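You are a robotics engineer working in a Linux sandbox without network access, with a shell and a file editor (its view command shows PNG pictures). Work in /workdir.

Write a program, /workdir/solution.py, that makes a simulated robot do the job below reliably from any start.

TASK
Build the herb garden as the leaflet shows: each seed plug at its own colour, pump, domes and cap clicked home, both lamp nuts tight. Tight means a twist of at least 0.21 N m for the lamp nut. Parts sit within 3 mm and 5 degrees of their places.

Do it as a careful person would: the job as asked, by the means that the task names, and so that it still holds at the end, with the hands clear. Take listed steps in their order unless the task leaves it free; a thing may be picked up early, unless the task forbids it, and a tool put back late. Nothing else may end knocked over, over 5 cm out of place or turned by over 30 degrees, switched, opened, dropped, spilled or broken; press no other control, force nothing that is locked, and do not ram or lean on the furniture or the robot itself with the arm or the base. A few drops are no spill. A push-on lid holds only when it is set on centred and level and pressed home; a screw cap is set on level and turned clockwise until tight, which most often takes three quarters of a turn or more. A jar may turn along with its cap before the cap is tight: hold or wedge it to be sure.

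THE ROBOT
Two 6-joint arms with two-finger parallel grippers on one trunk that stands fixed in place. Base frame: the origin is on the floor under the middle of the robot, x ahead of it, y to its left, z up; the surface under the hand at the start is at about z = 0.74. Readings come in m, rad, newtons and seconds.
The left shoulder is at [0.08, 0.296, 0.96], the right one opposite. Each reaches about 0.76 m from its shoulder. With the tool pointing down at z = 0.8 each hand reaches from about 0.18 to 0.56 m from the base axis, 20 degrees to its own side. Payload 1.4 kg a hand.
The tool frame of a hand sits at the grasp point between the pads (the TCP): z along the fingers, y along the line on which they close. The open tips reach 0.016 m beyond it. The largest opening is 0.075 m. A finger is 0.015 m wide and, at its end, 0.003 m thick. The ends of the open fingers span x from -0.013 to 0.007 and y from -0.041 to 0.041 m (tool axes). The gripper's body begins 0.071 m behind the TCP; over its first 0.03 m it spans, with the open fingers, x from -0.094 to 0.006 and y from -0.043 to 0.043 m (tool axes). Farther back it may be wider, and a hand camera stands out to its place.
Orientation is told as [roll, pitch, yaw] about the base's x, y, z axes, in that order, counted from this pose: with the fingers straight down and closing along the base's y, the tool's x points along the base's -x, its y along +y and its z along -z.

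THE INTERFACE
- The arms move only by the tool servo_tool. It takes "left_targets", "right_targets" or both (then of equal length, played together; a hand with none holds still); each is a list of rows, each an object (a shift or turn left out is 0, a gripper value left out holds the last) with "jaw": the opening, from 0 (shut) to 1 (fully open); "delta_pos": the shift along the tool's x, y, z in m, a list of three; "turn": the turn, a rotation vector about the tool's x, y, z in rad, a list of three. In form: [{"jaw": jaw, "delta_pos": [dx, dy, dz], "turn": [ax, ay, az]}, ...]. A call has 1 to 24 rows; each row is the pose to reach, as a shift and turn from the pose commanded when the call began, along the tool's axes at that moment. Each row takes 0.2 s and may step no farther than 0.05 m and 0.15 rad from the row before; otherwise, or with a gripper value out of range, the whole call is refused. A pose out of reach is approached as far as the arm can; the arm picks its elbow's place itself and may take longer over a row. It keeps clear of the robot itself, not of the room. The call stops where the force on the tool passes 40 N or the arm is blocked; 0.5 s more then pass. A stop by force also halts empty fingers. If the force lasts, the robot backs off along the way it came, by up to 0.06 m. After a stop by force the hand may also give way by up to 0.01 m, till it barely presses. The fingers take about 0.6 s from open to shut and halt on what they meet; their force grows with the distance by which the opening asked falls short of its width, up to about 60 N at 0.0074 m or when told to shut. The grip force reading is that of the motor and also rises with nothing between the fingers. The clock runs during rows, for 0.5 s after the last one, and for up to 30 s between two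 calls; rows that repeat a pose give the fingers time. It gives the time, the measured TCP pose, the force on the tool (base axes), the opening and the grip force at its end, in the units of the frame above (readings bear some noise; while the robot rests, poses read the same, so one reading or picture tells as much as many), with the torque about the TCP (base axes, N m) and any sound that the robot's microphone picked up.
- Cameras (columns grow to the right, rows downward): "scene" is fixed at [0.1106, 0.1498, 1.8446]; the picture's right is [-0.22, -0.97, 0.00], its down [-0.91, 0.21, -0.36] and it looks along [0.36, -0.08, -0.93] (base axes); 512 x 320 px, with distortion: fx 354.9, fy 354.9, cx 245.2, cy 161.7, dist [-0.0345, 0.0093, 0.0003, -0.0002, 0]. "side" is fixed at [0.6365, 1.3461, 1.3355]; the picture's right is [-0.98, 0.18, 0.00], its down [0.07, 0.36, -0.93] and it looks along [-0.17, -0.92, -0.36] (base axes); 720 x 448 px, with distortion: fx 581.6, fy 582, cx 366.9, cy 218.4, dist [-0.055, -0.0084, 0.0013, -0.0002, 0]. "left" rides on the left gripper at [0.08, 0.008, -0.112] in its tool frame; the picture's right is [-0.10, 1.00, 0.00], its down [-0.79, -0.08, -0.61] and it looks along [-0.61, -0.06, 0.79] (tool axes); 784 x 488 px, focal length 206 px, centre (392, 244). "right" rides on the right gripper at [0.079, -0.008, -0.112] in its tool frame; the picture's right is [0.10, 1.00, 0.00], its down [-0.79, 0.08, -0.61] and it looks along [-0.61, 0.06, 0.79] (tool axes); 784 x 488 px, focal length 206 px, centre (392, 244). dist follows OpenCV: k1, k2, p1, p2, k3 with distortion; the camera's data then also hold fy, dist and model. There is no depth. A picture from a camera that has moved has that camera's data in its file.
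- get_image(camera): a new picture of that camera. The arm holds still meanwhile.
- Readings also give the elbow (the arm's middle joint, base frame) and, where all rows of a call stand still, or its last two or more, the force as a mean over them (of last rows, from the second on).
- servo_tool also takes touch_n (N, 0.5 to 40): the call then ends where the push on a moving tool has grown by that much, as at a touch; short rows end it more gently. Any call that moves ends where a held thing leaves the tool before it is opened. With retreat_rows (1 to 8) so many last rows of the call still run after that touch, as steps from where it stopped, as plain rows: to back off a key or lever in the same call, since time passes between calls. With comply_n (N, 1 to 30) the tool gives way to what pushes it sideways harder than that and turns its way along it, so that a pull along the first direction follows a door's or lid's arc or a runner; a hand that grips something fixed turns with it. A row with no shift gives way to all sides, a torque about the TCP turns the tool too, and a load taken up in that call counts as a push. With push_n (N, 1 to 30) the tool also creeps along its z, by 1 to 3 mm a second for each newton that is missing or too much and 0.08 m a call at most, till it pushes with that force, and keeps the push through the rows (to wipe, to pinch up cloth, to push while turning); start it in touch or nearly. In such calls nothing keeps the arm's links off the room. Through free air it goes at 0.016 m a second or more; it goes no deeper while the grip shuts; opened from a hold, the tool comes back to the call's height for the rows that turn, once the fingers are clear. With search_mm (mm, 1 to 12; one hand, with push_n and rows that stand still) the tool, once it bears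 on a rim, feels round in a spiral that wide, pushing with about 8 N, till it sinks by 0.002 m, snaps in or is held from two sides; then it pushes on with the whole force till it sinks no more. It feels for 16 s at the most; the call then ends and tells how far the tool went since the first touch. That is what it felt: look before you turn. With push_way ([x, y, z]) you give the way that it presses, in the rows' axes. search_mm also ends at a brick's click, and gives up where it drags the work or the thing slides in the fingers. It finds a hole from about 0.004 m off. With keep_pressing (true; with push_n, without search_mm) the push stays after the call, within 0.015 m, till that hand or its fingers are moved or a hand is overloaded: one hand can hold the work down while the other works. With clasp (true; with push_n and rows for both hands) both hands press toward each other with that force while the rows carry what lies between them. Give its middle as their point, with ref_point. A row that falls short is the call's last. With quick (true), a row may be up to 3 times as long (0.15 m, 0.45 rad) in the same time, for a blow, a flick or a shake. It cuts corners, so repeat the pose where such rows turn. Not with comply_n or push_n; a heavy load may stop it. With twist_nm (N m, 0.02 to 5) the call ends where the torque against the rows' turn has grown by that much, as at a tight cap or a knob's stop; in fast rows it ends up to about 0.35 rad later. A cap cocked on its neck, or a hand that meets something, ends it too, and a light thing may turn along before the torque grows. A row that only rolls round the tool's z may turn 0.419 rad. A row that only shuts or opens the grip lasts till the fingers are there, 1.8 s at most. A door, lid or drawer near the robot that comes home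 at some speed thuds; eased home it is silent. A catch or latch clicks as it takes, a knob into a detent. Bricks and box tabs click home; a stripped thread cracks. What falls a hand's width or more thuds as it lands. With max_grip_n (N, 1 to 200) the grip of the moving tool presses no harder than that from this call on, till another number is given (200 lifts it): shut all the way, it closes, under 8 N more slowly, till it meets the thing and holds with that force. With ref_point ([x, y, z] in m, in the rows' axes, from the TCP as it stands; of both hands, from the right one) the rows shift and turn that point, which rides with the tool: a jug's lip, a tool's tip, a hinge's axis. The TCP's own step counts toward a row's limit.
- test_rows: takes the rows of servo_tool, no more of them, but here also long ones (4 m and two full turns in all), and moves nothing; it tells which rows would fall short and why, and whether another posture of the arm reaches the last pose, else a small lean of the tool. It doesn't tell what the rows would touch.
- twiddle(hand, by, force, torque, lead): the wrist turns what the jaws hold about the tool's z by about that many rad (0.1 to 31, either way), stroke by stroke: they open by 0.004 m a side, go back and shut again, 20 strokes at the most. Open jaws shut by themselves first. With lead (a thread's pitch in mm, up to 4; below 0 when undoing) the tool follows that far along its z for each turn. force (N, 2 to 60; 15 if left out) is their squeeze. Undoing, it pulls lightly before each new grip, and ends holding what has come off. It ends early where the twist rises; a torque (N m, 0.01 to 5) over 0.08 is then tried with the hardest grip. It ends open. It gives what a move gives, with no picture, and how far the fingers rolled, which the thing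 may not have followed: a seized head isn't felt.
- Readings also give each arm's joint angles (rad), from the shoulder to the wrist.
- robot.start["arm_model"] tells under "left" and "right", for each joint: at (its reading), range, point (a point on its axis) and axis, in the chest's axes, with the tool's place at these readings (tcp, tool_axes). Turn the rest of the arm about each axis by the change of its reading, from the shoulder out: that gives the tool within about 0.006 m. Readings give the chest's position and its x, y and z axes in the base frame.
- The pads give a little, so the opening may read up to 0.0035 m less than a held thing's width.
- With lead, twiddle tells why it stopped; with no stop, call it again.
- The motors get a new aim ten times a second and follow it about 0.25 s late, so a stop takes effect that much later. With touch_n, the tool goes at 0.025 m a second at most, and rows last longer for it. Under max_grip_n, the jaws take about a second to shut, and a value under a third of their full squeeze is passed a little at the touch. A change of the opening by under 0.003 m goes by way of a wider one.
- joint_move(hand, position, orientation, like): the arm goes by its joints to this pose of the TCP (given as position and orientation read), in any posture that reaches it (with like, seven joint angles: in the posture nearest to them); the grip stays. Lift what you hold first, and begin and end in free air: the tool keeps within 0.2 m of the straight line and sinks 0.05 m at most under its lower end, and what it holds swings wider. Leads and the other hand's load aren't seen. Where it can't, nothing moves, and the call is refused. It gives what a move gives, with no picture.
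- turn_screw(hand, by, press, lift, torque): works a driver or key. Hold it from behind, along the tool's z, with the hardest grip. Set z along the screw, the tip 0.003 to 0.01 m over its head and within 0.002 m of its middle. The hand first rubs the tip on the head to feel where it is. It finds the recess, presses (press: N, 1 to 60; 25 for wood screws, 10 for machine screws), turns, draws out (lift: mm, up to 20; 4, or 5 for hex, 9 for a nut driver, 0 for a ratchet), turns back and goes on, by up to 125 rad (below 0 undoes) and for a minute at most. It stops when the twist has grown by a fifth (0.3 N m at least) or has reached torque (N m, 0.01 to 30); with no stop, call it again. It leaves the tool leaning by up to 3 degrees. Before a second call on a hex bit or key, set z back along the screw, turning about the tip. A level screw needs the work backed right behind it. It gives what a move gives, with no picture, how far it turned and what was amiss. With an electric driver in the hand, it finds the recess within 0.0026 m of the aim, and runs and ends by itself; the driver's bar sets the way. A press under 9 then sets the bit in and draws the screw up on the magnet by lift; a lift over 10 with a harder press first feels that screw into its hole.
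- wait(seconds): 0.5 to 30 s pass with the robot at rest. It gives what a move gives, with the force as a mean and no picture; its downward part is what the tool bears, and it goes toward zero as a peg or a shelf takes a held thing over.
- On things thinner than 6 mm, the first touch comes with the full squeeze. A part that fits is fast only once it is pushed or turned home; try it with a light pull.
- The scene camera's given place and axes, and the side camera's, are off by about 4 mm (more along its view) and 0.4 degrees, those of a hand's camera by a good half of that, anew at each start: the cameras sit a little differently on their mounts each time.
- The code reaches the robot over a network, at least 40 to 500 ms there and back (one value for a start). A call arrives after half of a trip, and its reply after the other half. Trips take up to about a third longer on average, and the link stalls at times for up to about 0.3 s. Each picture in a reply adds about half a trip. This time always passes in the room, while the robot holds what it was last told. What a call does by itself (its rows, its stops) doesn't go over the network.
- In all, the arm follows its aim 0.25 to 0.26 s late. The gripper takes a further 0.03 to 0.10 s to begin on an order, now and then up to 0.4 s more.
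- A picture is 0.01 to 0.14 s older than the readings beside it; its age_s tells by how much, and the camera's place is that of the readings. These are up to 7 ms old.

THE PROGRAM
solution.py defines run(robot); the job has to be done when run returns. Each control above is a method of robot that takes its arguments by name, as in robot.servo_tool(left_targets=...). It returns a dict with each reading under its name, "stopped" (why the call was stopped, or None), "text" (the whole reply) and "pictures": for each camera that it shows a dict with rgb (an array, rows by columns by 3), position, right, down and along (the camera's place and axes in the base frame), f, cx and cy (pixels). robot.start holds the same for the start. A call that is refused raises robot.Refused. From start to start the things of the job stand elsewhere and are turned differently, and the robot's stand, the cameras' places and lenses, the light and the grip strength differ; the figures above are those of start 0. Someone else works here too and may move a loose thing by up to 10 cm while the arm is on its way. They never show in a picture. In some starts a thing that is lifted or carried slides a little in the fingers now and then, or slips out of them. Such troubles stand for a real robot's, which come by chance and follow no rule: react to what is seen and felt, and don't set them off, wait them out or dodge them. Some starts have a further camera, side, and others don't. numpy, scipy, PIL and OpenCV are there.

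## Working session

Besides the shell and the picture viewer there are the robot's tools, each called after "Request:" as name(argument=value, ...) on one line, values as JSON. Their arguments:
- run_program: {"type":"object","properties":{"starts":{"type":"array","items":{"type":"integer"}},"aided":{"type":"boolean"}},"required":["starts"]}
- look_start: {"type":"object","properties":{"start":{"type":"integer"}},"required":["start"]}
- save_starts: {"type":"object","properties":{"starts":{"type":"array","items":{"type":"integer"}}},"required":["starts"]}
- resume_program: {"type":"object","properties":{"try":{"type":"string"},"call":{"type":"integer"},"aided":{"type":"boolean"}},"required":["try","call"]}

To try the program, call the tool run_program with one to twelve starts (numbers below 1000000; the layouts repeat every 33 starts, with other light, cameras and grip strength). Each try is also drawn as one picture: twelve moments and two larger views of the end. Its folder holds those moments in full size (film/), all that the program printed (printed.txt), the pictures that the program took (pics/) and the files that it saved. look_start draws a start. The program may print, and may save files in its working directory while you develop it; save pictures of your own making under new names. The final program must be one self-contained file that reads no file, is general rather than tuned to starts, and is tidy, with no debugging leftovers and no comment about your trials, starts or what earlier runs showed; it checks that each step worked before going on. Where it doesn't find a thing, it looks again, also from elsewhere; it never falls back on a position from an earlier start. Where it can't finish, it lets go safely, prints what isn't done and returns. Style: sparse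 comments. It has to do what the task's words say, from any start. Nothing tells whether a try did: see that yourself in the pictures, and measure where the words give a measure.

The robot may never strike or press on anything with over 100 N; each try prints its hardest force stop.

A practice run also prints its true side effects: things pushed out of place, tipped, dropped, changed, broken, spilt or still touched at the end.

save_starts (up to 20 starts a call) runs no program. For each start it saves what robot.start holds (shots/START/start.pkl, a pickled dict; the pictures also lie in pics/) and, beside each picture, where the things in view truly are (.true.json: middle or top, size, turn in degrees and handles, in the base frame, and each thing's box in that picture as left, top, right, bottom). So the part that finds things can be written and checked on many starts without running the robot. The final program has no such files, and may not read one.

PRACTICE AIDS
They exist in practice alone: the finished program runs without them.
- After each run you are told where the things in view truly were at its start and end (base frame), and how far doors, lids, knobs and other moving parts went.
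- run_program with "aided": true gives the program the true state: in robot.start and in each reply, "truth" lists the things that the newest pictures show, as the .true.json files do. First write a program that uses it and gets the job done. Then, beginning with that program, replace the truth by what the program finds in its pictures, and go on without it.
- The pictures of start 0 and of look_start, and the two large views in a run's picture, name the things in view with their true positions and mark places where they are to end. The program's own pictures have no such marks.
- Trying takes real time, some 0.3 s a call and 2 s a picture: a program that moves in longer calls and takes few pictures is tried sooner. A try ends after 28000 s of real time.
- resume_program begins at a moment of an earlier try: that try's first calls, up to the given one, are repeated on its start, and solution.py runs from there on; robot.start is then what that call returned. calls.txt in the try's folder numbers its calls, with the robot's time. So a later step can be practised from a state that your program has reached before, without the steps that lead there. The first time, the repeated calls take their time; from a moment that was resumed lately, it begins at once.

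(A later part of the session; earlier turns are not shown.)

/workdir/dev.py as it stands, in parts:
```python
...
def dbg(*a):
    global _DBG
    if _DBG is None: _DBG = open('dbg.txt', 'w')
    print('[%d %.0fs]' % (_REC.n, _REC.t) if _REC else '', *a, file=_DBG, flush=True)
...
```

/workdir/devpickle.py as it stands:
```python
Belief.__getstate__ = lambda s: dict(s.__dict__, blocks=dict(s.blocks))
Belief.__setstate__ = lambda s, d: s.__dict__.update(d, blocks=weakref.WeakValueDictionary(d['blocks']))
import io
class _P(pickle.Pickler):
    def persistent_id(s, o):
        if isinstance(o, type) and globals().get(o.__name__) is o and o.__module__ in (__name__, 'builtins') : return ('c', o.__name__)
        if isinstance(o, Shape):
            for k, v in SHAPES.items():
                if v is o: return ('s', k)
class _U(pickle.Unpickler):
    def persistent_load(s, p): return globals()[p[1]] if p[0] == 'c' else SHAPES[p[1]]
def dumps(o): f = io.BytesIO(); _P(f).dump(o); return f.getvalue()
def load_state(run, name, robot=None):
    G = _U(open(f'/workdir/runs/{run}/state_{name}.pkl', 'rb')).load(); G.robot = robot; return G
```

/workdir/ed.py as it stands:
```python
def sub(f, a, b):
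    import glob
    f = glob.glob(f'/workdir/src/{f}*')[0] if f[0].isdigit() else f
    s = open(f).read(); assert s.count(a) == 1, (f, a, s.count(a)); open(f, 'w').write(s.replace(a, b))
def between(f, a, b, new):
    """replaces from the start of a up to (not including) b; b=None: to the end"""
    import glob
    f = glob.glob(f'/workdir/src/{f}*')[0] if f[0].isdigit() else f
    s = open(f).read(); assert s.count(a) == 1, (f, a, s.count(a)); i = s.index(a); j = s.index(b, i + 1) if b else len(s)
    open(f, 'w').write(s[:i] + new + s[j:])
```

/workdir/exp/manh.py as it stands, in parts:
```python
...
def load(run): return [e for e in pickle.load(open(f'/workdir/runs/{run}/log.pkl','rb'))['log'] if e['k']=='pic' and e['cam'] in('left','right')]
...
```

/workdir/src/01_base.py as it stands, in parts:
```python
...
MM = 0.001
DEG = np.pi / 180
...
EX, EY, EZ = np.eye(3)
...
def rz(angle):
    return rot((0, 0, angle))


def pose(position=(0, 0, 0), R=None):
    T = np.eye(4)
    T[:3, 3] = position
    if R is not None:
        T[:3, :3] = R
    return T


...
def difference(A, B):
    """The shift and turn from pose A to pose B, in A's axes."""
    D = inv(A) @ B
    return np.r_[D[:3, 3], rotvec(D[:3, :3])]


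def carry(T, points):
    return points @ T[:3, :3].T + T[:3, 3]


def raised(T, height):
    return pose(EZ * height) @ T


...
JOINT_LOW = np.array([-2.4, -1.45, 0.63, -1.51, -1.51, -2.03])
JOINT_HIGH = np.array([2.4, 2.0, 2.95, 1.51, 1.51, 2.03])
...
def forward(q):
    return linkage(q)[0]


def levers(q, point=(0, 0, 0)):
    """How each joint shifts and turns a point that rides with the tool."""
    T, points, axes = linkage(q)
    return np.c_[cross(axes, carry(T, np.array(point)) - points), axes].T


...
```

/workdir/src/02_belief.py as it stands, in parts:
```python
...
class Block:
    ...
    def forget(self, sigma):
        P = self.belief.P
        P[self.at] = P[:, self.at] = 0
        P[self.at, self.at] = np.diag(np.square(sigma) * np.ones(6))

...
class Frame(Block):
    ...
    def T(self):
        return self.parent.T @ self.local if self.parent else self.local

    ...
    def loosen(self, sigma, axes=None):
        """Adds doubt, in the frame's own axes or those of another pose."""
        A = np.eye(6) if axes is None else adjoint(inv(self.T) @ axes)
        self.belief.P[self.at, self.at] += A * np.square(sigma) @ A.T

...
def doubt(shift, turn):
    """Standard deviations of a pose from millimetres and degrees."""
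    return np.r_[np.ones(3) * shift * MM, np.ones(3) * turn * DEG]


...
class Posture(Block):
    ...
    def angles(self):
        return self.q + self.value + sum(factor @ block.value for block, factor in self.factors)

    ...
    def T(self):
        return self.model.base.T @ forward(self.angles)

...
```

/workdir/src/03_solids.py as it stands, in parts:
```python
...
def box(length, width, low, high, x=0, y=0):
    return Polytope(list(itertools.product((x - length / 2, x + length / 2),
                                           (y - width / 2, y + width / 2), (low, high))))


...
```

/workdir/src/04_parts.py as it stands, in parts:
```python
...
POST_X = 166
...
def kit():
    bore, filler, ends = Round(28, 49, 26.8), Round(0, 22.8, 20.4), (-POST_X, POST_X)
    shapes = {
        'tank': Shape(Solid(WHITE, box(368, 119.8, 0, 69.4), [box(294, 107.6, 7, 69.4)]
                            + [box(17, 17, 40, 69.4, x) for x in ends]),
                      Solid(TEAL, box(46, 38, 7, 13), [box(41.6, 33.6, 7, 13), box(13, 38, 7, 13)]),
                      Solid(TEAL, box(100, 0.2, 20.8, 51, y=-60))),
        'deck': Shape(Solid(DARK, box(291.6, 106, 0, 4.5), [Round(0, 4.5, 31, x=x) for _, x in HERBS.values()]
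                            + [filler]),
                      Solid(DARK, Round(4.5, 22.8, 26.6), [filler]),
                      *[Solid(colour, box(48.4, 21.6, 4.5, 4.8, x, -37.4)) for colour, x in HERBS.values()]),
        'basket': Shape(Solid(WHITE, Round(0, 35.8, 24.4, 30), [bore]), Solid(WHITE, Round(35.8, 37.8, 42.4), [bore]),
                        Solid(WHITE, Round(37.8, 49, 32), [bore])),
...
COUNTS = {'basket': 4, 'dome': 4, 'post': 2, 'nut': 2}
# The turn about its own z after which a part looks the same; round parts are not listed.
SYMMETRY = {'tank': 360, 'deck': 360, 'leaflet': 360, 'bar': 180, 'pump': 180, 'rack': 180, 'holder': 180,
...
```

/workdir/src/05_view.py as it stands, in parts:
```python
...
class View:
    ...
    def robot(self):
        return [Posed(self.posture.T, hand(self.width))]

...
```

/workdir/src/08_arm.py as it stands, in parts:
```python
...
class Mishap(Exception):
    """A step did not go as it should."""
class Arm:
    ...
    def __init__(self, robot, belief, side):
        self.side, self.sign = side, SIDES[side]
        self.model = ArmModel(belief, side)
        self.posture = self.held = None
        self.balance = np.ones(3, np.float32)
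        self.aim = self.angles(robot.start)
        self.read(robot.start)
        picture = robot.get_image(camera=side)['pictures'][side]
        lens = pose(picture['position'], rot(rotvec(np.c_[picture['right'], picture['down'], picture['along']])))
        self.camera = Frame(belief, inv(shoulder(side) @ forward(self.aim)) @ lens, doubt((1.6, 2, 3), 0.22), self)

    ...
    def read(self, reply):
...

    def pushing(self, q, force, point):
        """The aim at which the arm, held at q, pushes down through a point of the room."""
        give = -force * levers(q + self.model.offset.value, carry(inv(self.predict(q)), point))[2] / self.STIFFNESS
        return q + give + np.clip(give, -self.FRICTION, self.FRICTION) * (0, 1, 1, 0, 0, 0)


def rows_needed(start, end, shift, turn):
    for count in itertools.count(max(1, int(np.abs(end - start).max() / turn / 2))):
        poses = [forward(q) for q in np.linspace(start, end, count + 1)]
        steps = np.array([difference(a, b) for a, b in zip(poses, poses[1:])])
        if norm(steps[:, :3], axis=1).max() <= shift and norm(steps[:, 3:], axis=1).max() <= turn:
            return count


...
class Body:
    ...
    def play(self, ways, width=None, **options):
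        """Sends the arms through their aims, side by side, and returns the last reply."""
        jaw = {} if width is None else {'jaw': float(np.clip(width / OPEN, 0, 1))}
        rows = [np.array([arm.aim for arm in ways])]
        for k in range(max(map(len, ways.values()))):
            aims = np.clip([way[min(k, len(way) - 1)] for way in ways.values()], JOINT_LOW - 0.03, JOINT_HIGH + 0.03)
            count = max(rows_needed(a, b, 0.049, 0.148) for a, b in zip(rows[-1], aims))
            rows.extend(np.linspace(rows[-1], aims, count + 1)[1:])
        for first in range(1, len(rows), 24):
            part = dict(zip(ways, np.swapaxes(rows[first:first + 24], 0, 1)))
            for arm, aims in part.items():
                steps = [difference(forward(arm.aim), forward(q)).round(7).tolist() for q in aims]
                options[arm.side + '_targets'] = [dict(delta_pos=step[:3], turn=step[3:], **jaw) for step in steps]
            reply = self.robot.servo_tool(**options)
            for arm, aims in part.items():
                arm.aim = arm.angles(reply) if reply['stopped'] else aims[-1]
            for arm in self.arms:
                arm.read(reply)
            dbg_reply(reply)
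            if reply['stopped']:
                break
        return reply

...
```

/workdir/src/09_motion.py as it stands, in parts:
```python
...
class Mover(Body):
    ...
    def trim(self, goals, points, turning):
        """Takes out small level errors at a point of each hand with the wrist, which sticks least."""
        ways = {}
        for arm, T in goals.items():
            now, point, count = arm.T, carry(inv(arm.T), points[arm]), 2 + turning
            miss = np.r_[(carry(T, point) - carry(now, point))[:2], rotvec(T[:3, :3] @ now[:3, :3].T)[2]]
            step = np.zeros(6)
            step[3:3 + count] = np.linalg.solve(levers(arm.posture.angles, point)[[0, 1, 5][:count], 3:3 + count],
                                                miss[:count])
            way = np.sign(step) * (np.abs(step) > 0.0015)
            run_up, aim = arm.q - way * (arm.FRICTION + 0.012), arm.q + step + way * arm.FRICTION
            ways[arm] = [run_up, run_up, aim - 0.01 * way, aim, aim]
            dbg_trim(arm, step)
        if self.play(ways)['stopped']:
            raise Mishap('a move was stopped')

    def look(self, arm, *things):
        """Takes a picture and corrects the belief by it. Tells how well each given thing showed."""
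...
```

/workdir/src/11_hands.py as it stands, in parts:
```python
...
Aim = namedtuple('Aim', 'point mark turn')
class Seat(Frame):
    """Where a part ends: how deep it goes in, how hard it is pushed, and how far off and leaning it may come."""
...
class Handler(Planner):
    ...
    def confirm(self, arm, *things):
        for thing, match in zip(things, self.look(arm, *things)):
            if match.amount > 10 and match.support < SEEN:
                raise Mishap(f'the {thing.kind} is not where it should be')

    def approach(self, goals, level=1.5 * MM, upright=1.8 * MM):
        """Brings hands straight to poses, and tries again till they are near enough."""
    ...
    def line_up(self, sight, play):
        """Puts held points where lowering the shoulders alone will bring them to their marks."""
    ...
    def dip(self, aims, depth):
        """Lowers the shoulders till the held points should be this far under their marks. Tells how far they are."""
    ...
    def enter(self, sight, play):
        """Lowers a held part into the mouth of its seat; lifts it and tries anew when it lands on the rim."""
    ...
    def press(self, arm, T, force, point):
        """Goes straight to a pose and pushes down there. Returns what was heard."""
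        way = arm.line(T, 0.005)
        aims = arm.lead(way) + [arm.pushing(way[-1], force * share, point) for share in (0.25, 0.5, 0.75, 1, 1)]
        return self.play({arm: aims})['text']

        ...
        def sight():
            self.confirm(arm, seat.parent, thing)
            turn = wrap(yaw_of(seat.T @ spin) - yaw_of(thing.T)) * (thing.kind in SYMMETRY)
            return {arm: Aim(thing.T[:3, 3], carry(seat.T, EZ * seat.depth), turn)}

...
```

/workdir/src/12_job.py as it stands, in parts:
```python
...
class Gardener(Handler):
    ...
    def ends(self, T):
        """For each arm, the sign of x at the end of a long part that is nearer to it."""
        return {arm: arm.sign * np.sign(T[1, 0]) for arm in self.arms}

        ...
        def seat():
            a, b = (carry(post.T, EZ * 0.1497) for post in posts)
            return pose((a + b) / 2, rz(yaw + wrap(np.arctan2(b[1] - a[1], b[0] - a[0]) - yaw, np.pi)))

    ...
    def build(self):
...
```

```bash
cd /workdir && cat src/11_hands.py src/12_job.py; cat dev.py build.py
```

```text
# ---------------------------------------------------------------- picking and placing

Aim = namedtuple('Aim', 'point mark turn')


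class Seat(Frame):
    """Where a part ends: how deep it goes in, how hard it is pushed, and how far off and leaning it may come."""

    def __init__(self, anchor, place, depth, force, play, lean):
        self.parent, self.local = anchor, pose(np.array(place) * MM)
        self.depth, self.force, self.play = depth * MM, force, play * MM
        self.leans = [angle for angle in LEANS + STEEP_LEANS if abs(angle) <= lean]


class Handler(Planner):
    """Picks parts up, sets them down and fits them."""

    def confirm(self, arm, *things):
        for thing, match in zip(things, self.look(arm, *things)):
            if match.amount > 10 and match.support < SEEN:
                raise Mishap(f'the {thing.kind} is not where it should be')

    def approach(self, goals, level=1.5 * MM, upright=1.8 * MM):
        """Brings hands straight to poses, and tries again till they are near enough."""
        self.glide(goals)
        bias = dict.fromkeys(goals, 0)
        for _ in range(4):
            misses = {arm: T[:3, 3] - arm.T[:3, 3] for arm, T in goals.items()}
            dbg('  approach', *[m / MM for m in misses.values()])
            far = [arm for arm, miss in misses.items() if abs(miss[2]) > upright or norm(miss) > 0.008]
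            near = [arm for arm, miss in misses.items() if norm(miss[:2]) > level]
            if far:
                bias.update({arm: bias[arm] + 0.6 * misses[arm][2] for arm in far})
                self.follow({arm: [arm.solve(raised(goals[arm], bias[arm] + rise)) for rise in (0.009, 0.01, 0.004, 0)]
                             for arm in far})
            elif near:
                self.trim({arm: goals[arm] for arm in near}, {arm: arm.T[:3, 3] for arm in near}, False)
            else:
                return

    def grasp(self, thing, *holds):
        """Closes one hand or both on a part."""
        def goals(rise):
            return {hold.arm: raised(thing.T @ hold.G, rise) for hold in holds}

        rise, width = hover_height(thing.kind), holds[0].width
        arms = list(goals(0))
        self.go({arm: arm.solve(T) for arm, T in goals(rise).items()}, width + SPARE)
        thing.loosen(doubt((0.5, 0.5, 0), 0), np.eye(4))
        for arm in arms:
            self.confirm(arm, thing)
        if max(norm((T - arm.T)[:2, 3]) for arm, T in goals(rise).items()) > 3.5 * MM:
            self.approach(goals(rise), 3.5 * MM, 5 * MM)
        self.approach(goals(0), *(3 * MM, 3 * MM) * (len(holds) > 1))
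        self.jaws(arms, 0, max_grip_n=GRIPS[thing.kind].force)
        dbg('gripped', thing.kind, [arm.width - width for arm in arms])
        if any(abs(arm.width - width + MM) > 4 * MM for arm in arms):
            self.jaws(arms, width + SPARE)
            self.glide(goals(rise))
            raise Mishap(f'the fingers did not close on the {thing.kind}')

    def pick(self, thing, hold):
        arm = hold.arm
        dbg('pick', thing.kind, arm.side, 'lean', hold.lean, 'cost %.1f' % hold.cost, thing.T[:3, 3])
        self.grasp(thing, hold)
        slid = difference(inv(thing.T) @ arm.T, hold.G) * (1, 0, 1, 0, 1, 0)
        thing.parent, thing.local, arm.held = arm, small(slid) @ inv(hold.G), thing
        thing.forget(0)
        thing.loosen(doubt((1.2, 0.4, 1.2), (1, 2, 1)), arm.T)
        self.rise([arm], hover_height(thing.kind))
        self.confirm(arm, thing)
        dbg('  in hand', difference(hold.G, inv(thing.local)) / doubt(1, 1))

    def release(self, arm):
        thing, arm.held = arm.held, None
        thing.attach(None)
        thing.loosen(doubt(1.5, 1.5 * min(1, 0.04 / thing.shape.radius)))
        self.jaws([arm], arm.width + SPARE)
        self.rise([arm], hover_height(thing.kind))
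        self.confirm(arm, thing)

    def best_spin(self, arm, T, rise):
        """Of the turns that leave a held part alike, the one that suits the arm best at this pose."""
        thing = arm.held
        spins = [pose(R=rz(angle * DEG)) for angle in range(0, 360, SYMMETRY.get(thing.kind, 10))]
        poses = [T @ spin @ inv(thing.local) for spin in spins]
        costs = self.rate(arm, poses, arm.width + SPARE - 3 * MM, rise - 5 * MM, self.obstacles(thing))
        costs += [20 * abs(hand_pose[2, 1]) for hand_pose in poses]
        if costs.min() == np.inf:
            raise Mishap(f'the {thing.kind} cannot be brought there in this grip')
        return spins[costs.argmin()]

    def set_down(self, arm, T):
        thing = arm.held
        T = T @ self.best_spin(arm, raised(T, 3 * MM), 0.03)
        dbg('set down', thing.kind, T[:3, 3])
        self.go({arm: arm.solve(raised(T, 0.025) @ inv(thing.local))})
        thing.loosen(doubt((1, 0.1, 1), (0.2, 1.5, 0.2)), arm.T)
        self.confirm(arm, thing)
        self.approach({arm: T @ inv(thing.local)}, 6 * MM, 1.5 * MM)
        self.release(arm)
        self.world.ground(thing, carry(T, thing.shape.corners)[:, 2].min())

    def line_up(self, sight, play):
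        """Puts held points where lowering the shoulders alone will bring them to their marks."""
        for attempt in range(8):
            aims, goals, worst = sight(), {}, 0
            for arm, (point, mark, turn) in aims.items():
                sinking = arm.levers(point)[:3, 1]
                miss = mark - point - sinking * (mark - point)[2] / sinking[2]
                goals[arm] = pose(point + miss, rz(turn)) @ pose(-point) @ arm.T
                worst = max(worst, norm(miss) + abs(turn) * arm.held.shape.high[0])
                dbg('  line up', miss[:2] / MM, 'turn %.2f tilt %.1f height %.1f' % (turn / DEG, tilt_of(arm.held.T) / DEG, (point - mark)[2] / MM))
            if worst < play * (1 + 0.12 * attempt) or attempt == 7:
                return aims
            self.trim(goals, {arm: aim.point for arm, aim in aims.items()}, any(aim.turn for aim in aims.values()))

    def dip(self, aims, depth):
        """Lowers the shoulders till the held points should be this far under their marks. Tells how far they are."""
        ways, points = {}, {arm: carry(inv(arm.T), aim.point) for arm, aim in aims.items()}
        for arm, (point, mark, _) in aims.items():
            step = np.eye(6)[1] * (mark[2] - depth - point[2]) / arm.levers(point)[2, 1]
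            ways[arm] = list(np.linspace(arm.q, arm.q + step, 5)[1:])
        self.follow(ways)
        return {arm: aim.mark[2] - carry(arm.T, points[arm])[2] for arm, aim in aims.items()}

    def enter(self, sight, play):
        """Lowers a held part into the mouth of its seat; lifts it and tries anew when it lands on the rim."""
        for _ in range(6):
            sunk = self.dip(self.line_up(sight, play), 6 * MM)
            dbg('  sunk', np.array(list(sunk.values())) / MM)
            if min(sunk.values()) > 2.5 * MM:
                return
            self.approach({arm: raised(arm.T, depth + 5 * MM) for arm, depth in sunk.items()}, 5 * MM, 3 * MM)
        raise Mishap('a part does not go into its place')

    def press(self, arm, T, force, point):
        """Goes straight to a pose and pushes down there. Returns what was heard."""
        way = arm.line(T, 0.005)
        aims = arm.lead(way) + [arm.pushing(way[-1], force * share, point) for share in (0.25, 0.5, 0.75, 1, 1)]
        return self.play({arm: aims})['text']

    def present(self, arm, seat):
        """Brings a held part just over its seat. Returns its turn there and a way to sight it."""
        def sight():
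            self.confirm(arm, seat.parent, thing)
            turn = wrap(yaw_of(seat.T @ spin) - yaw_of(thing.T)) * (thing.kind in SYMMETRY)
            return {arm: Aim(thing.T[:3, 3], carry(seat.T, EZ * seat.depth), turn)}

        thing = arm.held
        spin = self.best_spin(arm, raised(seat.T, 3 * MM), self.overhead(seat))
        self.go({arm: arm.solve(raised(seat.T @ spin, self.overhead(seat)) @ inv(thing.local))})
        thing.loosen(doubt((1, 0.1, 1), (0.2, 1.5, 0.2)), arm.T)
        sight()
        self.approach({arm: raised(seat.T @ spin, seat.depth + 5 * MM) @ inv(thing.local)}, 5 * MM, 3 * MM)
        return spin, sight

    def insert(self, arm, seat):
        thing = arm.held
        spin, sight = self.present(arm, seat)
        self.enter(sight, seat.play)
        self.press(arm, seat.T @ spin @ inv(thing.local), seat.force, seat.T[:3, 3])
        dbg('  pressed', difference(seat.T @ spin, thing.T) / doubt(1, 1))
        self.world.all('tank')[0].loosen(doubt((0.7, 0.7, 0), (0, 0, 0.2)))
        self.release(arm)
        dbg('fitted', thing.kind, difference(seat.T @ spin, thing.T) / doubt(1, 1))
        thing.attach(seat.parent)

    def overhead(self, seat):
        """How high over its seat a part is brought first."""
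        tops = [carry(t.T, t.shape.corners)[:, 2].max() for t in self.world.all('tank', *HERBS)
                if norm((t.T - seat.T)[:2, 3]) < 0.01 and not isinstance(t.parent, Arm)]
        return max([seat.depth] + [top - seat.T[2, 3] for top in tops]) + 0.018
# ---------------------------------------------------------------- the job

SMALL = ('basket', 'dome', 'cap', 'nut', 'pump', *HERBS)


def between(A, B, share):
    return A @ small(difference(A, B) * share)


class Gardener(Handler):
    def __init__(self, robot):
        super().__init__(robot)
        self.world, self.drawn, self.fitted = None, False, {}

    def ends(self, T):
        """For each arm, the sign of x at the end of a long part that is nearer to it."""
        return {arm: arm.sign * np.sign(T[1, 0]) for arm in self.arms}

    def workplace(self, tank):
        """The pose, straight ahead of which the way is free, in which both sockets are best reached."""
        fixed, options = self.obstacles(tank, *self.world.all(*SMALL)), []
        ahead = np.sign(tank.T[1, 0]) * 90
        for x, y, turn in itertools.product(np.arange(0.41, 0.56, 0.01), np.arange(-0.12, 0.17, 0.01), range(-9, 10, 3)):
            T = pose((x, y, TABLE), rz((ahead + turn) * DEG))
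            far = max(norm((carry(T, EX * end * POST_X * MM) - shoulder(arm.side)[:3, 3])[:2])
                      for arm, end in self.ends(T).items())
            options.append((far + 0.001 * abs(turn), T))
        bar = self.world.all('bar')
        for _, T in sorted(options, key=lambda option: option[0]):
            balls = np.array([shape_balls(between(tank.T, T, share), tank.shape) for share in (0.35, 0.7, 1)])
            if clearance(balls[-1], bar, 0) > 0.029 and clearance(balls, fixed, 0).min() > 0.008:
                return T
        raise Mishap('there is no room to draw the tank nearer')

    def end_holds(self, thing, way, places, without):
        """A hold for each arm, at its end of a long part, that serves all along a way."""
        chosen, things = [], self.obstacles(thing, *without)
        for arm, end in self.ends(thing.T).items():
            holds = [hold for x, y in places
                     for hold in self.holds(thing, thing.T, range(-30, 51, 10), [arm], (end * x, y, 0), 0, without)]
            costs = [self.rate(arm, [T @ hold.G for T in way], hold.width + SPARE, 0, things).max()
                     + 0.2 * self.rate(arm, [thing.T @ hold.G], hold.width + SPARE, 0, [thing])[0] for hold in holds]
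            if min(costs, default=np.inf) == np.inf:
                raise Mishap(f'the {thing.kind} is out of reach')
            chosen.append(holds[np.argmin(costs)])
        dbg('end holds', [hold.lean for hold in chosen])
        return chosen

    def draw_tank(self):
        """Clears the way and draws the tank near enough to work on it with upright hands."""
        tank = self.world.all('tank')[0]
        goal = self.workplace(tank)
        way = [between(tank.T, goal, share) for share in np.linspace(0, 1, 16)]
        holds = self.end_holds(tank, way + [raised(goal, 0.04)], [(0.1655, y) for y in (-0.02, 0, 0.02)],
                               self.world.all(*SMALL))
        dbg('tank goal', goal[:3, 3], yaw_of(goal) / DEG, [h.lean for h in holds])
        balls = np.vstack([shape_balls(T, tank.shape) for T in way]
                          + [arm_balls(h.arm, h.arm.reach(T @ h.G), h.width + SPARE) for T in way for h in holds])
        for thing in sorted(self.world.all(*SMALL), key=lambda thing: -thing.shape.high[2]):
            if clearance(balls, [thing], 0) < 0.008:
                hold, T = self.plan(thing, [], [Posed(T, tank.shape) for T in way])
                self.pick(thing, hold)
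                self.set_down(hold.arm, T)
        dbg_save(self, 'cleared')
        self.grasp(tank, *holds)
        grips = {arm: inv(tank.T) @ arm.T for arm in self.arms}
        self.follow({arm: [arm.solve(T @ G) for T in way] for arm, G in grips.items()})
        self.jaws(self.arms, holds[0].width + SPARE)
        tank.local = goal
        tank.forget(doubt((8, 5, 0.2), (0.05, 0.05, 2)))
        self.rise(self.arms, 0.04)
        for arm in self.arms:
            self.confirm(arm, tank)
        dbg('tank', difference(goal, tank.T) / doubt(1, 1))

    def mount_bar(self, posts):
        """Lays the bar over both studs, with a hand at each of its holes."""
        def seat():
            a, b = (carry(post.T, EZ * 0.1497) for post in posts)
            return pose((a + b) / 2, rz(yaw + wrap(np.arctan2(b[1] - a[1], b[0] - a[0]) - yaw, np.pi)))

        def poses(T):
            return {arm: T @ inv(local) for arm, local in locals_.items()}

        def sight():
            aims = {}
            for arm, end in self.ends(bar.T).items():
                post = max(posts, key=lambda post: arm.sign * post.T[1, 3])
                bar.parent, bar.local = arm, locals_[arm]
                bar.forget(0)
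                bar.loosen(doubt((1.5, 0.4, 1.5), (1, 1.5, 1)), arm.T)
                self.confirm(arm, post, bar)
                locals_[arm] = bar.local
                aims[arm] = Aim(carry(bar.T, EX * end * POST_X * MM), carry(post.T, EZ * post.shape.high[2]), 0)
            along = bar.T[:3, 0]
            excess = np.array([(mark - point) @ along for point, mark, _ in aims.values()])
            dbg('  excess', excess / MM)
            return {arm: aim._replace(mark=aim.mark - along * extra)
                    for (arm, aim), extra in zip(aims.items(), excess - excess.mean())}

        bar = self.world.all('bar')[0]
        yaw = yaw_of(bar.T)
        above = raised(seat(), 0.04)
        before = raised(between(bar.T, above, 0.3), 0.7 * (above - bar.T)[2, 3])
        way = [between(A, B, share) for A, B in ((bar.T, before), (before, above)) for share in np.linspace(0.1, 1, 10)]
        holds = self.end_holds(bar, way, [(x, 0) for x in (0.155, 0.17)], [])
        self.grasp(bar, *holds)
        locals_ = {hold.arm: inv(hold.G) for hold in holds}
        self.left.held = self.right.held = bar
        for part in (way[:10], way[10:]):
            self.follow({arm: [arm.solve(poses(T)[arm]) for T in part] for arm in self.arms})
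            sight()
        self.approach(poses(raised(seat(), 0.03)), 5 * MM, 3 * MM)
        self.enter(sight, 0.9 * MM)
        self.glide(poses(raised(seat(), -MM)), 0.004)
        sight()
        self.left.held = self.right.held = None
        bar.attach(posts[0].parent)
        bar.loosen(doubt(1, (1, 0.3, 0.3)))
        self.jaws(self.arms, holds[0].width + SPARE)
        self.rise(self.arms, 0.035)
        for arm in self.arms:
            self.confirm(arm, bar)
        dbg('bar', difference(seat(), bar.T) / doubt(1, 1))

    def screw(self, arm, seat):
        def orbit(T, angle):
            axis = pose(seat.T[:3, 3])
            return axis @ pose(R=rz(angle)) @ inv(axis) @ T

        def arc(T, step):
            poses = [orbit(T, step * k) for k in range(1, 40)]
            free = self.rate(arm, poses, 0.0304 + SPARE, 0, self.obstacles(nut, *self.world.all('bar', 'post'))) < 8
            return [arm.solve(T) for T in poses[:np.argmin(np.r_[free, False])]]

        nut = arm.held
        spin, sight = self.present(arm, seat)
        aims = self.line_up(sight, seat.play)
        dbg_save(self, 'overstud')
        dbg('sunk', self.dip(aims, 3 * MM)[arm] / MM)
        self.follow({arm: arc(arm.T, 0.1)})
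        for stroke in range(6):
            way = arc(raised(arm.T, -MM), -0.1)
            for k in range(0, len(way), 8):
                self.follow({arm: way[k:k + 8]})
                dbg('  turned', k, (arm.aim - arm.q) * 1000, (nut.T - seat.T)[:3, 3] / MM)
            T = arm.T
            self.jaws([arm], 0.0304 + SPARE)
            self.follow({arm: arc(T, 0.13)})
            self.jaws([arm], 0, max_grip_n=15)
            nut.loosen(doubt(1, 1))
            self.look(arm, seat.parent, nut)
            dbg('stroke', stroke, len(way), (nut.T - seat.T)[:3, 3] / MM)
        self.release(arm)

    def fit(self, kind, seat):
        key = (kind, seat.parent, seat.local[0, 3])
        if key in self.fitted:
            return self.fitted[key]
        for _ in range(4):
            loose = [thing for thing in self.world.all(kind) if thing not in self.fitted.values()]
            thing = min(loose, key=lambda thing: thing.middle[0])
            puts = self.holds(thing, seat.T, seat.leans, rise=self.overhead(seat))
            if not puts:
                raise Mishap(f'the place of the {kind} cannot be reached')
            hold, T = self.plan(thing, puts)
            self.pick(thing, hold)
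            if T is None:
                (self.screw if kind == 'nut' else self.insert)(hold.arm, seat)
                self.fitted[key] = thing
                dbg_save(self, kind + str(len(self.fitted)))
                return thing
            self.set_down(hold.arm, T)

    def build(self):
        if not self.world:
            self.survey()
            dbg_save(self, 'survey')
        tank = self.world.all('tank')[0]
        if not self.drawn:
            self.draw_tank()
            self.drawn = True
            dbg_save(self, 'drawn')
        self.fit('pump', Seat(tank, (0, 0, 7), 6, 20, 0.6, 20))
        deck = self.fit('deck', Seat(tank, (0, 0, 64.5), 5, 4, 0.7, 30))
        baskets = [self.fit('basket', Seat(deck, (x, 0, -31.3), 36, 2, 1.8, 60)) for _, x in HERBS.values()]
        for herb, basket in zip(HERBS, baskets):
            self.fit(herb, Seat(basket, (0, 0, 3), 46, 2, 2, 70))
        for basket in baskets:
            self.fit('dome', Seat(basket, (0, 0, 37.8), 11.2, 20, 0.8, 20))
        self.fit('cap', Seat(deck, (0, 0, 8), 14.8, 20, 0.8, 20))
        posts = [self.fit('post', Seat(tank, (x, 0, 40), 29.4, 10, 0.5, 30)) for x in (-POST_X, POST_X)]
        if not self.world.all('bar')[0].parent:
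            self.mount_bar(posts)
            dbg_save(self, 'bar')
        for post in posts:
            self.fit('nut', Seat(post, (0, 0, 165.4), 9, 5, 0.7, 40))


def run(robot):
    Gardener(robot).build()


# ---- development harness
import pickle, time, sys, traceback
np.set_printoptions(precision=3, suppress=True, linewidth=170)
class Recorder:
    def __init__(s, robot):
        s._r = robot; s.start = robot.start; s.Refused = robot.Refused; s._f = open('log.pkl', 'wb'); s.n = 0; s.t = 0
        s._put('start', {}, robot.start)
    def _put(s, name, kw, r):
        r = dict(r); r['pictures'] = {k: {a: b for a, b in v.items() if a != 'rgb'} for k, v in (r.get('pictures') or {}).items()}
        s.t = r.get('time_s', s.t)
        pickle.dump((name, kw, r), s._f); s._f.flush()
    def __getattr__(s, name):
        f = getattr(s._r, name)
        def call(**kw):
            r = f(**kw); s.n += 1; s._put(name, kw, r); return r
        return call
_REC = None
_DBG = None
def dbg(*a):
    global _DBG
    if _DBG is None: _DBG = open('dbg.txt', 'w')
    print('[%d %.0fs]' % (_REC.n, _REC.t) if _REC else '', *a, file=_DBG, flush=True)
def dbg2(*a): pass
def dbg_reply(r):
    extra = [l for l in r['text'].splitlines() if not l.startswith(('time_s', 'left_', 'right_', 'chest', 'left joints', 'right joints'))]
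    if extra: dbg('    >>', ' | '.join(extra)[:300])
def dbg_trim(arm, step): pass
def dbg_view(G, view, things, matches, marks):
    dbg('    look', view.arm.side[0], *['%s %.2f/%d/%d' % (t.kind.upper() if t in things else t.kind[:4], m.support, m.amount, m.surprise) for t, m in zip(marks + list(things), matches)])
    pickle.dump((_REC.n, view.arm.side, view.T, view.posture.T, view.width, view.arm.balance, [(t.kind, t.T, t in things) for t in G.world.things]), _VIEWS); _VIEWS.flush()
def dbg_save(G, name):
    robot, G.robot = G.robot, None
    open(f'state_{name}.pkl', 'wb').write(dumps(G)); G.robot = robot; dbg('SAVED', name)
_run = globals().get('run')
def run(robot):
    global _REC, _VIEWS
    _VIEWS = open('views.pkl', 'wb')
    _REC = Recorder(robot)
    try: (globals().get('main') or _run)(_REC)
    except Exception: dbg(traceback.format_exc()); print(traceback.format_exc()[-150:])
    dbg('cpu', time.process_time())
"""build.py [experiment.py | final]: concatenates src into solution.py"""
import glob, sys, re
def source(): return '\n\n'.join(open(f).read() for f in sorted(glob.glob('/workdir/src/[0-9]*.py')))
if __name__ == '__main__':
    s = source(); a = sys.argv[1:]
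    if a == ['final']: s = ''.join(l for l in s.splitlines(True) if not re.match(r'\s*dbg\w*\(', l))
    else: s += open('/workdir/dev.py').read() + open('/workdir/devpickle.py').read() + ''.join(open(f).read() for f in a)
    compile(s, 'solution.py', 'exec'); open('/workdir/solution.py', 'w').write(s); print(s.count('\n'), 'lines')
```

```bash
cd /workdir && cat devpickle.py ed.py see.py lg.sh exp/fake.py exp/e5.py off.py; ls start0/pics; cat runs/019_start4/printed.txt | head -20; ls runs/019_start4
```

```text
Belief.__getstate__ = lambda s: dict(s.__dict__, blocks=dict(s.blocks))
Belief.__setstate__ = lambda s, d: s.__dict__.update(d, blocks=weakref.WeakValueDictionary(d['blocks']))
import io
class _P(pickle.Pickler):
    def persistent_id(s, o):
        if isinstance(o, type) and globals().get(o.__name__) is o and o.__module__ in (__name__, 'builtins') : return ('c', o.__name__)
        if isinstance(o, Shape):
            for k, v in SHAPES.items():
                if v is o: return ('s', k)
class _U(pickle.Unpickler):
    def persistent_load(s, p): return globals()[p[1]] if p[0] == 'c' else SHAPES[p[1]]
def dumps(o): f = io.BytesIO(); _P(f).dump(o); return f.getvalue()
def load_state(run, name, robot=None):
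    G = _U(open(f'/workdir/runs/{run}/state_{name}.pkl', 'rb')).load(); G.robot = robot; return G
def sub(f, a, b):
    import glob
    f = glob.glob(f'/workdir/src/{f}*')[0] if f[0].isdigit() else f
    s = open(f).read(); assert s.count(a) == 1, (f, a, s.count(a)); open(f, 'w').write(s.replace(a, b))
def between(f, a, b, new):
    """replaces from the start of a up to (not including) b; b=None: to the end"""
    import glob
    f = glob.glob(f'/workdir/src/{f}*')[0] if f[0].isdigit() else f
    s = open(f).read(); assert s.count(a) == 1, (f, a, s.count(a)); i = s.index(a); j = s.index(b, i + 1) if b else len(s)
    open(f, 'w').write(s[:i] + new + s[j:])
"""see.py RUN CALL[:kind[:radius_px]] ... [-n no overlay]: the pictures of these calls with the believed edges"""
from off import *
def load_views(run):
    f = open(f'/workdir/runs/{run}/views.pkl', 'rb'); D = {}
    while True:
        try: e = pickle.load(f); D[e[0]] = e
        except EOFError: return D
class V_(View):
    T = None
    def __init__(s, R, e):
        n, side, s.T, P, s.width, bal, s.things = e; N = namedtuple('N', 'T balance'); s.posture = s.arm = N(P, bal)
        s.rgb = np.ascontiguousarray(cv2.imread(R.files[n])[..., ::-1]); p = R.L[n][2]['pictures'][side]; s.focal = p['f']; s.middle = np.array([p['cx'], p['cy']]) - 0.5
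        s.lens = np.array([[s.focal, 0, s.middle[0]], [0, s.focal, s.middle[1]], [0, 0, 1]])
if __name__ == '__main__':
    run = glob.glob(f'/workdir/runs/{sys.argv[1]}')[0].split('/')[-1]; R = Replay(run); D = load_views(run); ims = []
    for a in sys.argv[2:]:
        if a == '-n': continue
        a = a.split(':'); v = V_(R, D[min(D, key=lambda n: abs(n - int(a[0])))])
        items = [Posed(T, SHAPES[k]) for k, T, _ in v.things if v.shows(T, SHAPES[k])] * ('-n' not in sys.argv)
        if len(a) == 1: ims.append(overlay(v, items, 1)); continue
        k, T, _ = max((t for t in v.things if t[0] == a[1]), key=lambda t: t[2] - norm(t[1][:3, 3] - v.posture.T[:3, 3])); r = int(a[2]) if len(a) > 2 else 60
        c = v.pixels(carry(inv(v.T) @ T, np.array(eval(a[3])) * MM if len(a) > 3 else SHAPES[k].centre)); ims.append(overlay(v, items, 200 / r, (*(c - r), *(c + r))))
    mont(ims, '/workdir/v/a.png', min(len(ims), 2 if ims[0].shape[1] > 500 else 3 if len(ims) != 4 else 4))
#!/bin/bash
# lg.sh RUN FROM_CALL TO_CALL [l]: dbg lines (looks only shown in brief unless l)
awk -v a=$2 -v b=$3 '{n=substr($1,2)+0} /^\[/ && n>=a && n<=b' runs/$1/dbg.txt | { [ "$4" = l ] && cat || sed -E '/look/{s/ [a-z]{3,4} [0-9.]+\/[0-9]+\/[0-9]+//g}'; } | sed -E 's/ [0-9]+s\]/]/; s/ +/ /g; s/\[ /[/g; s/(\.[0-9][0-9])[0-9]+/\1/g' | cut -c1-170
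"""dry run of the plans with a perfect robot and no pictures"""
import sys;sys.path[:0]=['/workdir','/workdir/exp']
import off
from off import *
from cache import surveyed
class Fake(Gardener):
    t=0
    def play(s,ways,width=None,**o):
        s.t+=0.9+0.2*max(map(len,ways.values()))
        for a,w in ways.items():
            a.q=a.aim=w[-1];a.posture=Posture(a.model,a.q,np.zeros(6),a.posture)
            if width is not None: a.width=width or s.want
        return dict(stopped=None,text='click')
    def grasp(s,t,*h): s.want=h[0].width;super().grasp(t,*h)
    def look(s,arm,*things): s.t+=0.5;return [Match(t.T,1,100) for t in things]
    def survey(s): pass
Arm.lead=lambda s,w:list(w);Arm.pushing=lambda s,q,f,p:q
def fake(run):
    f=f'/workdir/cache/w{run}.pkl'
    if os.path.exists(f'/workdir/runs/{run}/state_survey.pkl'): G=load_state(run,'survey')
    else:
        if not os.path.exists(f):
            G,V,spots=surveyed(run);G.world=World(G.belief,V);G.world.survey(V,spots);open(f,'wb').write(dumps(G))
        G=off._U(open(f,'rb')).load()
    G.__class__=Fake;G.drawn=False;G.fitted={};return G
if __name__=='__main__':
  v='-v' in sys.argv
  for run in [a for a in sys.argv[1:] if a!='-v']:
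    log=[];off.dbg=lambda *a:(log.append(a),v and print(*a));G=fake(run);t0=time.process_time()
    try: G.build()
    except Mishap as e:
        import traceback;print('MISHAP',e,[f'{f.name}:{f.lineno}' for f in traceback.extract_tb(e.__traceback__)][1:])
    print(run,'sim %.0f cpu %.0f'%(G.t,time.process_time()-t0),*[l[1][:2] for l in log if l[0]=='tank goal'],' '.join({'pick':lambda:f'{l[1]}:{l[2][0]}{l[4]}','set down':lambda:'v','end holds':lambda:str(l[1]),'tight route':lambda:'T%.0f'%(l[1]*1000)}.get(l[0])() for l in log if l[0] in('end holds','pick','set down','tight route')))

def main(robot):
    G = Gardener(robot); rng = np.random.default_rng(0); out = []
    for q0 in ([-0.3, 0.55, 1.3, 1.12, 0.0, 0.3], [0.2, 0.6, 1.0, 1.0, 0.1, -0.9]):
        G.follow({a: sweep(a.q, a.mirrored(q0)) for a in G.arms})
        for k in range(42):
            v = k % 6; ways = {}; rec = []
            for a in G.arms:
                step = np.r_[0, 0, 0, rng.normal(0, 0.005, 3)]; way = np.sign(step)
                aim = a.q + step + way * a.FRICTION
                back = lambda d: a.q + step - way * (a.FRICTION + d)
                ways[a] = [[back(.016)] * 2 + [aim - 0.01 * way, aim, aim], [back(.016)] * 2 + [aim, aim], [back(.03)] * 2 + [aim, aim], [back(.03), aim, aim],
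                           [back(.03), back(.03), aim - 0.025 * way, aim, aim], [back(.05), aim, aim]][v]
                rec.append((a, way, aim, a.q))
            G.play(ways)
            out += [(v, a.sign, q0[0], way, aim - a.q, a.q - q) for a, way, aim, q in rec]
    pickle.dump(out, open('out.pkl', 'wb'))
"""offline helpers: loads src, replays logs"""
import glob, pickle, sys, time
for _f in sorted(glob.glob('/workdir/src/[0-9]*.py')): exec(compile(open(_f).read(), _f, 'exec'))
np.set_printoptions(precision=4, suppress=True, linewidth=170)
from mont import mont
def dbg(*a): print(*a)
def readlog(run):
    f = open(f'/workdir/runs/{run}/log.pkl', 'rb'); L = []
    while True:
        try: L.append(pickle.load(f))
        except EOFError: return L
class Replay:
    class Refused(Exception): pass
    def __init__(s, run):
        s.L = readlog(run); s.start = s.L[0][2]; s.n = 0; s.run = run
        k = [i for i, e in enumerate(s.L) if e[0] == 'get_image']
        fs = sorted(glob.glob(f'/workdir/runs/{run}/pics/*.png'), key=lambda f: int(f.split('/')[-1].split('_')[0]))
        s.files = dict(zip(k, fs[-len(k):]))
    def __getattr__(s, name):
        def call(**kw):
            s.n += 1; nm, k, r = s.L[s.n]; assert nm == name, (s.n, nm, name)
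            for v in r['pictures'].values(): v['rgb'] = cv2.imread(s.files[s.n])[..., ::-1]
            return r
        return call
def views_of(run, cls=None, count=999):
    """body and the views of a run, following the logged commands"""
    R = Replay(run); B = (cls or Body)(R); V = []
    while R.n + 1 < len(R.L) and len(V) < count:
        name, kw, r = R.L[R.n + 1]
        if name == 'get_image':
            if kw['camera'] in SIDES: V.append(B.picture(getattr(B, kw['camera']))); V[-1].others = {a: (a.posture, a.width) for a in B.arms}; V[-1].n = R.n
            else: R.n += 1
            continue
        R.n += 1
        for a in B.arms:
            rows = kw.get(a.side + '_targets')
            if r['stopped']: a.aim = a.angles(r)
            elif rows: a.aim = inverse(forward(a.aim) @ small(np.r_[rows[-1]['delta_pos'], rows[-1]['turn']]))
            a.read(r)
    return B, V
def ortho(v, F, w, h, s=0.0002, grid=0.01, gamma=0.6):
    """picture on the xy plane of pose F (x right, y down)"""
    a, b = np.meshgrid(np.arange(-w / 2, w / 2, s), np.arange(-h / 2, h / 2, s))
    im = cv2.remap(v.rgb[..., ::-1], v.pixels(carry(inv(v.T) @ F, np.dstack([a, b, 0 * a]))).astype(np.float32), None, cv2.INTER_CUBIC)
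    im = (255 * (im / 255.) ** gamma).astype(np.uint8)
    for x in np.arange(-30, 31) * grid:
        for y in np.arange(-30, 31) * grid: cv2.circle(im, (int((x + w / 2) / s), int((y + h / 2) / s)), 3 if x == y == 0 else 1, (0, 0, 255), -1)
    return im
def overlay(v, items, scale=3, crop=None, fingers=False, gamma=0.75, pad=12):
    """items: list of Posed; draws the visible edge samples; crop: index of the item to crop round"""
    scene = list(items) + v.robot(); pts = []
    for k, p in enumerate(scene[:len(items) + 2 * fingers]):
        o = Outline(v, p.T, p.shape, scene[:k] + scene[k + 1:])
        if len(o.samples):
            st, pl = o.peaks(p.T, 3); pts += list(zip(o.project(p.T)[1], (st * np.exp(-(pl / 1.2) ** 2 / 2)).max(1), o.weight))
    x0, y0, x1, y1 = 0, 0, 784, 488
    if isinstance(crop, int):
        p = items[crop]; uv = v.pixels(carry(inv(v.T) @ p.T, np.vstack([s.body.corners for s in p.shape.solids])))
        c = (uv.min(0) + uv.max(0)) / 2; r = min(np.ptp(uv, axis=0).max() / 2 + pad, 300); x0, y0, x1, y1 = *(c - r), *(c + r); scale = scale / (2 * r) if scale > 50 else scale
    elif crop: x0, y0, x1, y1 = crop
    M = np.array([[-scale, 0, x1 * scale], [0, -scale, y1 * scale]], float)
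    im = cv2.warpAffine(v.rgb[..., ::-1], M, (int((x1 - x0) * scale), int((y1 - y0) * scale)), flags=cv2.INTER_CUBIC); im = (255 * (im / 255.) ** gamma).astype(np.uint8)
    for uv, s, w in pts:
        cv2.circle(im, tuple((16 * (M @ [*uv, 1])).astype(int).tolist()), 20 if w > 0.5 else 12, (0, 255, 0) if s > 0.4 else (0, 0, 255), -1, cv2.LINE_AA, 4)
    return im
def old_views(runs):
    D = [pickle.load(open(f'/workdir/runs/{r}/log.pkl', 'rb')) for r in runs]
    class F:
        start = D[0]['start']
        def get_image(s, camera): return s.start
    B = Body(F()); V = []
    for d in D:
        for e in d['log']:
            if e['k'] == 'pic' and e['cam'] == e['side']:
                a = getattr(B, e['side']); a.aim = e['cu']; u = e['u']; s = a.sign; n = a.side
                a.read({n + '_joint angles': [-s * u[0], u[1], 0, u[2], u[3], s * u[4] + np.pi / 2, s * u[5]], n + '_position': e['p'], n + '_width': e['w'], n + '_contact_force': 0, n + '_wrist_torque': 0})
                V.append(View(a, e['pic']))
    return B, V
def true_things(layout):
    from tr import truth
    out = []
    for t in sorted(truth(layout % 33), key=lambda t: -t['size'][0]):
        w = t['name'].split(); out.append((w[0] if w[-1] == 'plug' else w[-1], pose((*t['centre'][:2], t['foot_top_z'][0]), rz(t['yaw'] * DEG)), t))
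    return out
def dbg2(*a): pass
exec(open('/workdir/devpickle.py').read())
dbg_reply = dbg_trim = dbg_view = dbg_save = dbg2
000_left.json
000_left.png
000_right.json
000_right.png
000_scene.json
000_scene.png
000_side.json
000_side.png
tion.py", line 1564, in confirm
    raise Mishap(f'the {thing.kind} is not where it should be')
<run_path>.Mishap: the deck is not where it should be

calls.txt
dbg.txt
film
film.png
log.pkl
pics
printed.txt
solution.py
state_basket3.pkl
state_cleared.pkl
state_deck2.pkl
state_drawn.pkl
state_pump1.pkl
state_survey.pkl
views.pkl
```

View /workdir/start0/pics/000_scene.png

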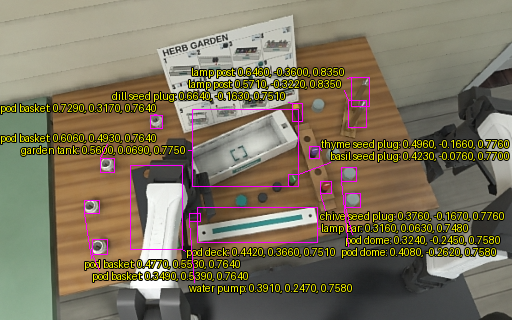

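```bash
cd /workdir && rm -rf cache/* && cat > /tmp/p.py <<'EOF'
from ed import *
sub('04',"[box(294, 107.6, 7, 69.4)]\n","[box(294, 107.6, 62, 69.4), box(294, 98, 7, 62)]\n")
sub('08',"""        self.aim = self.angles(robot.start)
""","""        self.aim = self.command = self.angles(robot.start)
""")
sub('08',"""    def pushing(self""",'''    def bearing(self, q):
        """What has to be added to an aim to bear the load."""
        return WEIGHTS.get(self.held and self.held.kind, 0) * levers(q)[2] / self.STIFFNESS

    def pushing(self''')
between('08',"        rows = [np.array([arm.aim for arm in ways])]","            for arm in self.arms:\n                arm.read(reply)",'''        ways = {arm: [q + arm.bearing(q) for q in way] for arm, way in ways.items()}
        rows = [np.array([arm.command for arm in ways])]
        for k in range(max(map(len, ways.values()))):
            aims = np.clip([way[min(k, len(way) - 1)] for way in ways.values()], JOINT_LOW - 0.03, JOINT_HIGH + 0.03)
            count = max(rows_needed(a, b, 0.049, 0.148) for a, b in zip(rows[-1], aims))
            rows.extend(np.linspace(rows[-1], aims, count + 1)[1:])
        for first in range(1, len(rows), 24):
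            part = dict(zip(ways, np.swapaxes(rows[first:first + 24], 0, 1)))
            for arm, aims in part.items():
                steps = [difference(forward(arm.command), forward(q)).round(7).tolist() for q in aims]
                options[arm.side + '_targets'] = [dict(delta_pos=step[:3], turn=step[3:], **jaw) for step in steps]
            reply = self.robot.servo_tool(**options)
            for arm, aims in part.items():
                arm.command = arm.angles(reply) if reply['stopped'] else aims[-1]
                arm.aim = arm.command - arm.bearing(arm.command)
''')
sub('04',"# The turn about its own z after","WEIGHTS = {'deck': 1.7, 'pump': 0.6, 'post': 1.0, 'bar': 1.2}\n# The turn about its own z after")
sub('09',"""            run_up, aim = arm.q - way * (arm.FRICTION + 0.012), arm.q + step + way * arm.FRICTION
""","""            slack = arm.q + np.clip(arm.aim - arm.q, -0.003, 0.003) * (way == 0)
            run_up, aim = slack - way * (arm.FRICTION + 0.012), slack + step + way * arm.FRICTION
""")
between('11',"    def line_up(self","    def dip(self",'''    def line_up(self, sight, play):
        """Puts held points where lowering the shoulders alone will bring them to their marks."""
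        seen = True
        for attempt in range(30):
            aims, goals, worst = sight(seen), {}, 0
            for arm, (point, mark, turn) in aims.items():
                sinking = arm.levers(point)[:3, 1]
                miss = mark - point - sinking * (mark - point)[2] / sinking[2]
                goals[arm] = pose(point + miss, rz(turn)) @ pose(-point) @ arm.T
                worst = max(worst, norm(miss) + abs(turn) * arm.held.shape.high[0])
                dbg('  line up', 'seen' * seen, miss[:2] / MM, 'turn %.2f tilt' % (turn / DEG), arm.held.T[2, :2] / DEG, 'height %.1f' % ((point - mark)[2] / MM))
            near = bool(worst < play * (1 + 0.04 * attempt))
            if near and seen:
                return aims
            low = {arm: raised(arm.T, (mark - point)[2] + 7 * MM)
                   for arm, (point, mark, _) in aims.items() if (point - mark)[2] < 2 * MM}
            seen = near
            if low and not near:
                self.approach(low, 5 * MM, 3 * MM)
            elif not near:
                self.trim(goals, {arm: aim.point for arm, aim in aims.items()}, any(aim.turn for aim in aims.values()))
        raise Mishap('a part cannot be lined up with its place')

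''')
between('11',"    def enter(self","    def press(self",'''    def enter(self, sight, play, bite=2.5 * MM):
        """Lowers a held part into the mouth of its seat; lifts it and tries anew when it lands on the rim."""
        for _ in range(8):
            sunk = self.dip(self.line_up(sight, play), bite + 5 * MM)
            dbg('  sunk', np.array(list(sunk.values())) / MM)
            if min(sunk.values()) > bite:
                return
            self.approach({arm: raised(arm.T, depth + 7 * MM) for arm, depth in sunk.items()}, 5 * MM, 3 * MM)
            for arm in sunk:
                arm.held.loosen(doubt((0.5, 0.1, 0.5), (0.2, 1, 0.2)), arm.T)
        raise Mishap('a part does not go into its place')

''')
sub('11',"""        def sight():
            self.confirm(arm, seat.parent, thing)
""","""        def sight(anew=True):
            if anew:
                self.confirm(arm, seat.parent, thing)
""")
sub('11',"seat.depth + 5 * MM) @","seat.depth + 7 * MM) @")
sub('11',"""        self.enter(sight, seat.play)
        self.press(arm, seat.T @ spin @ inv(thing.local), seat.force, seat.T[:3, 3])
        dbg('  pressed', difference(seat.T @ spin, thing.T) / doubt(1, 1))
""","""        self.enter(sight, seat.play, (6 if thing.kind == 'deck' else 2.5) * MM)
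        self.press(arm, seat.T @ spin @ inv(thing.local), seat.force, seat.T[:3, 3])
        dbg('  pressed', difference(seat.T @ spin, thing.T) / doubt(1, 1))
        thing.loosen(doubt((1, 0.1, 1), (0.2, 1.5, 0.2)), arm.T)
        self.look(arm, seat.parent, thing)
        dbg('  seen', difference(seat.T @ spin, thing.T) / doubt(1, 1))
""")
between('12',"        def sight():","            along = bar.T[:3, 0]",'''        def sight(anew=True):
            aims = {}
            for arm, end in self.ends(bar.T).items():
                post = max(posts, key=lambda post: arm.sign * post.T[1, 3])
                bar.parent, bar.local = arm, locals_[arm]
                if anew:
                    bar.forget(0)
                    bar.loosen(doubt((1.5, 0.4, 1.5), (1, 1.5, 1)), arm.T)
                    self.confirm(arm, post, bar)
                    locals_[arm] = bar.local
                aims[arm] = Aim(carry(bar.T, EX * end * POST_X * MM), carry(post.T, EZ * post.shape.high[2]), 0)
''')
sub('12',"Seat(tank, (0, 0, 7), 6, 20","Seat(tank, (0, 0, 7.5), 5.5, 20")
sub('12',"(0, 0, 64.5), 5, 4, 0.7","(0, 0, 62), 7.5, 4, 0.8")
EOF
python /tmp/p.py 2>&1 || (cp /tmp/p.py p_.py && python p_.py; rm p_.py)
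cat > exp/r.py <<'EOF'

def main(robot):
    G = load_state('019_start4', 'pump1', robot)
    for a in G.arms: a.command = a.aim
    G.build()
EOF
python build.py exp/r.py; grep SAVED runs/019_start4/dbg.txt
```

```text
2005 lines
[23 24s] SAVED survey
[82 126s] SAVED cleared
[93 142s] SAVED drawn
[121 176s] SAVED pump1
[171 234s] SAVED deck2
[198 269s] SAVED basket3
```

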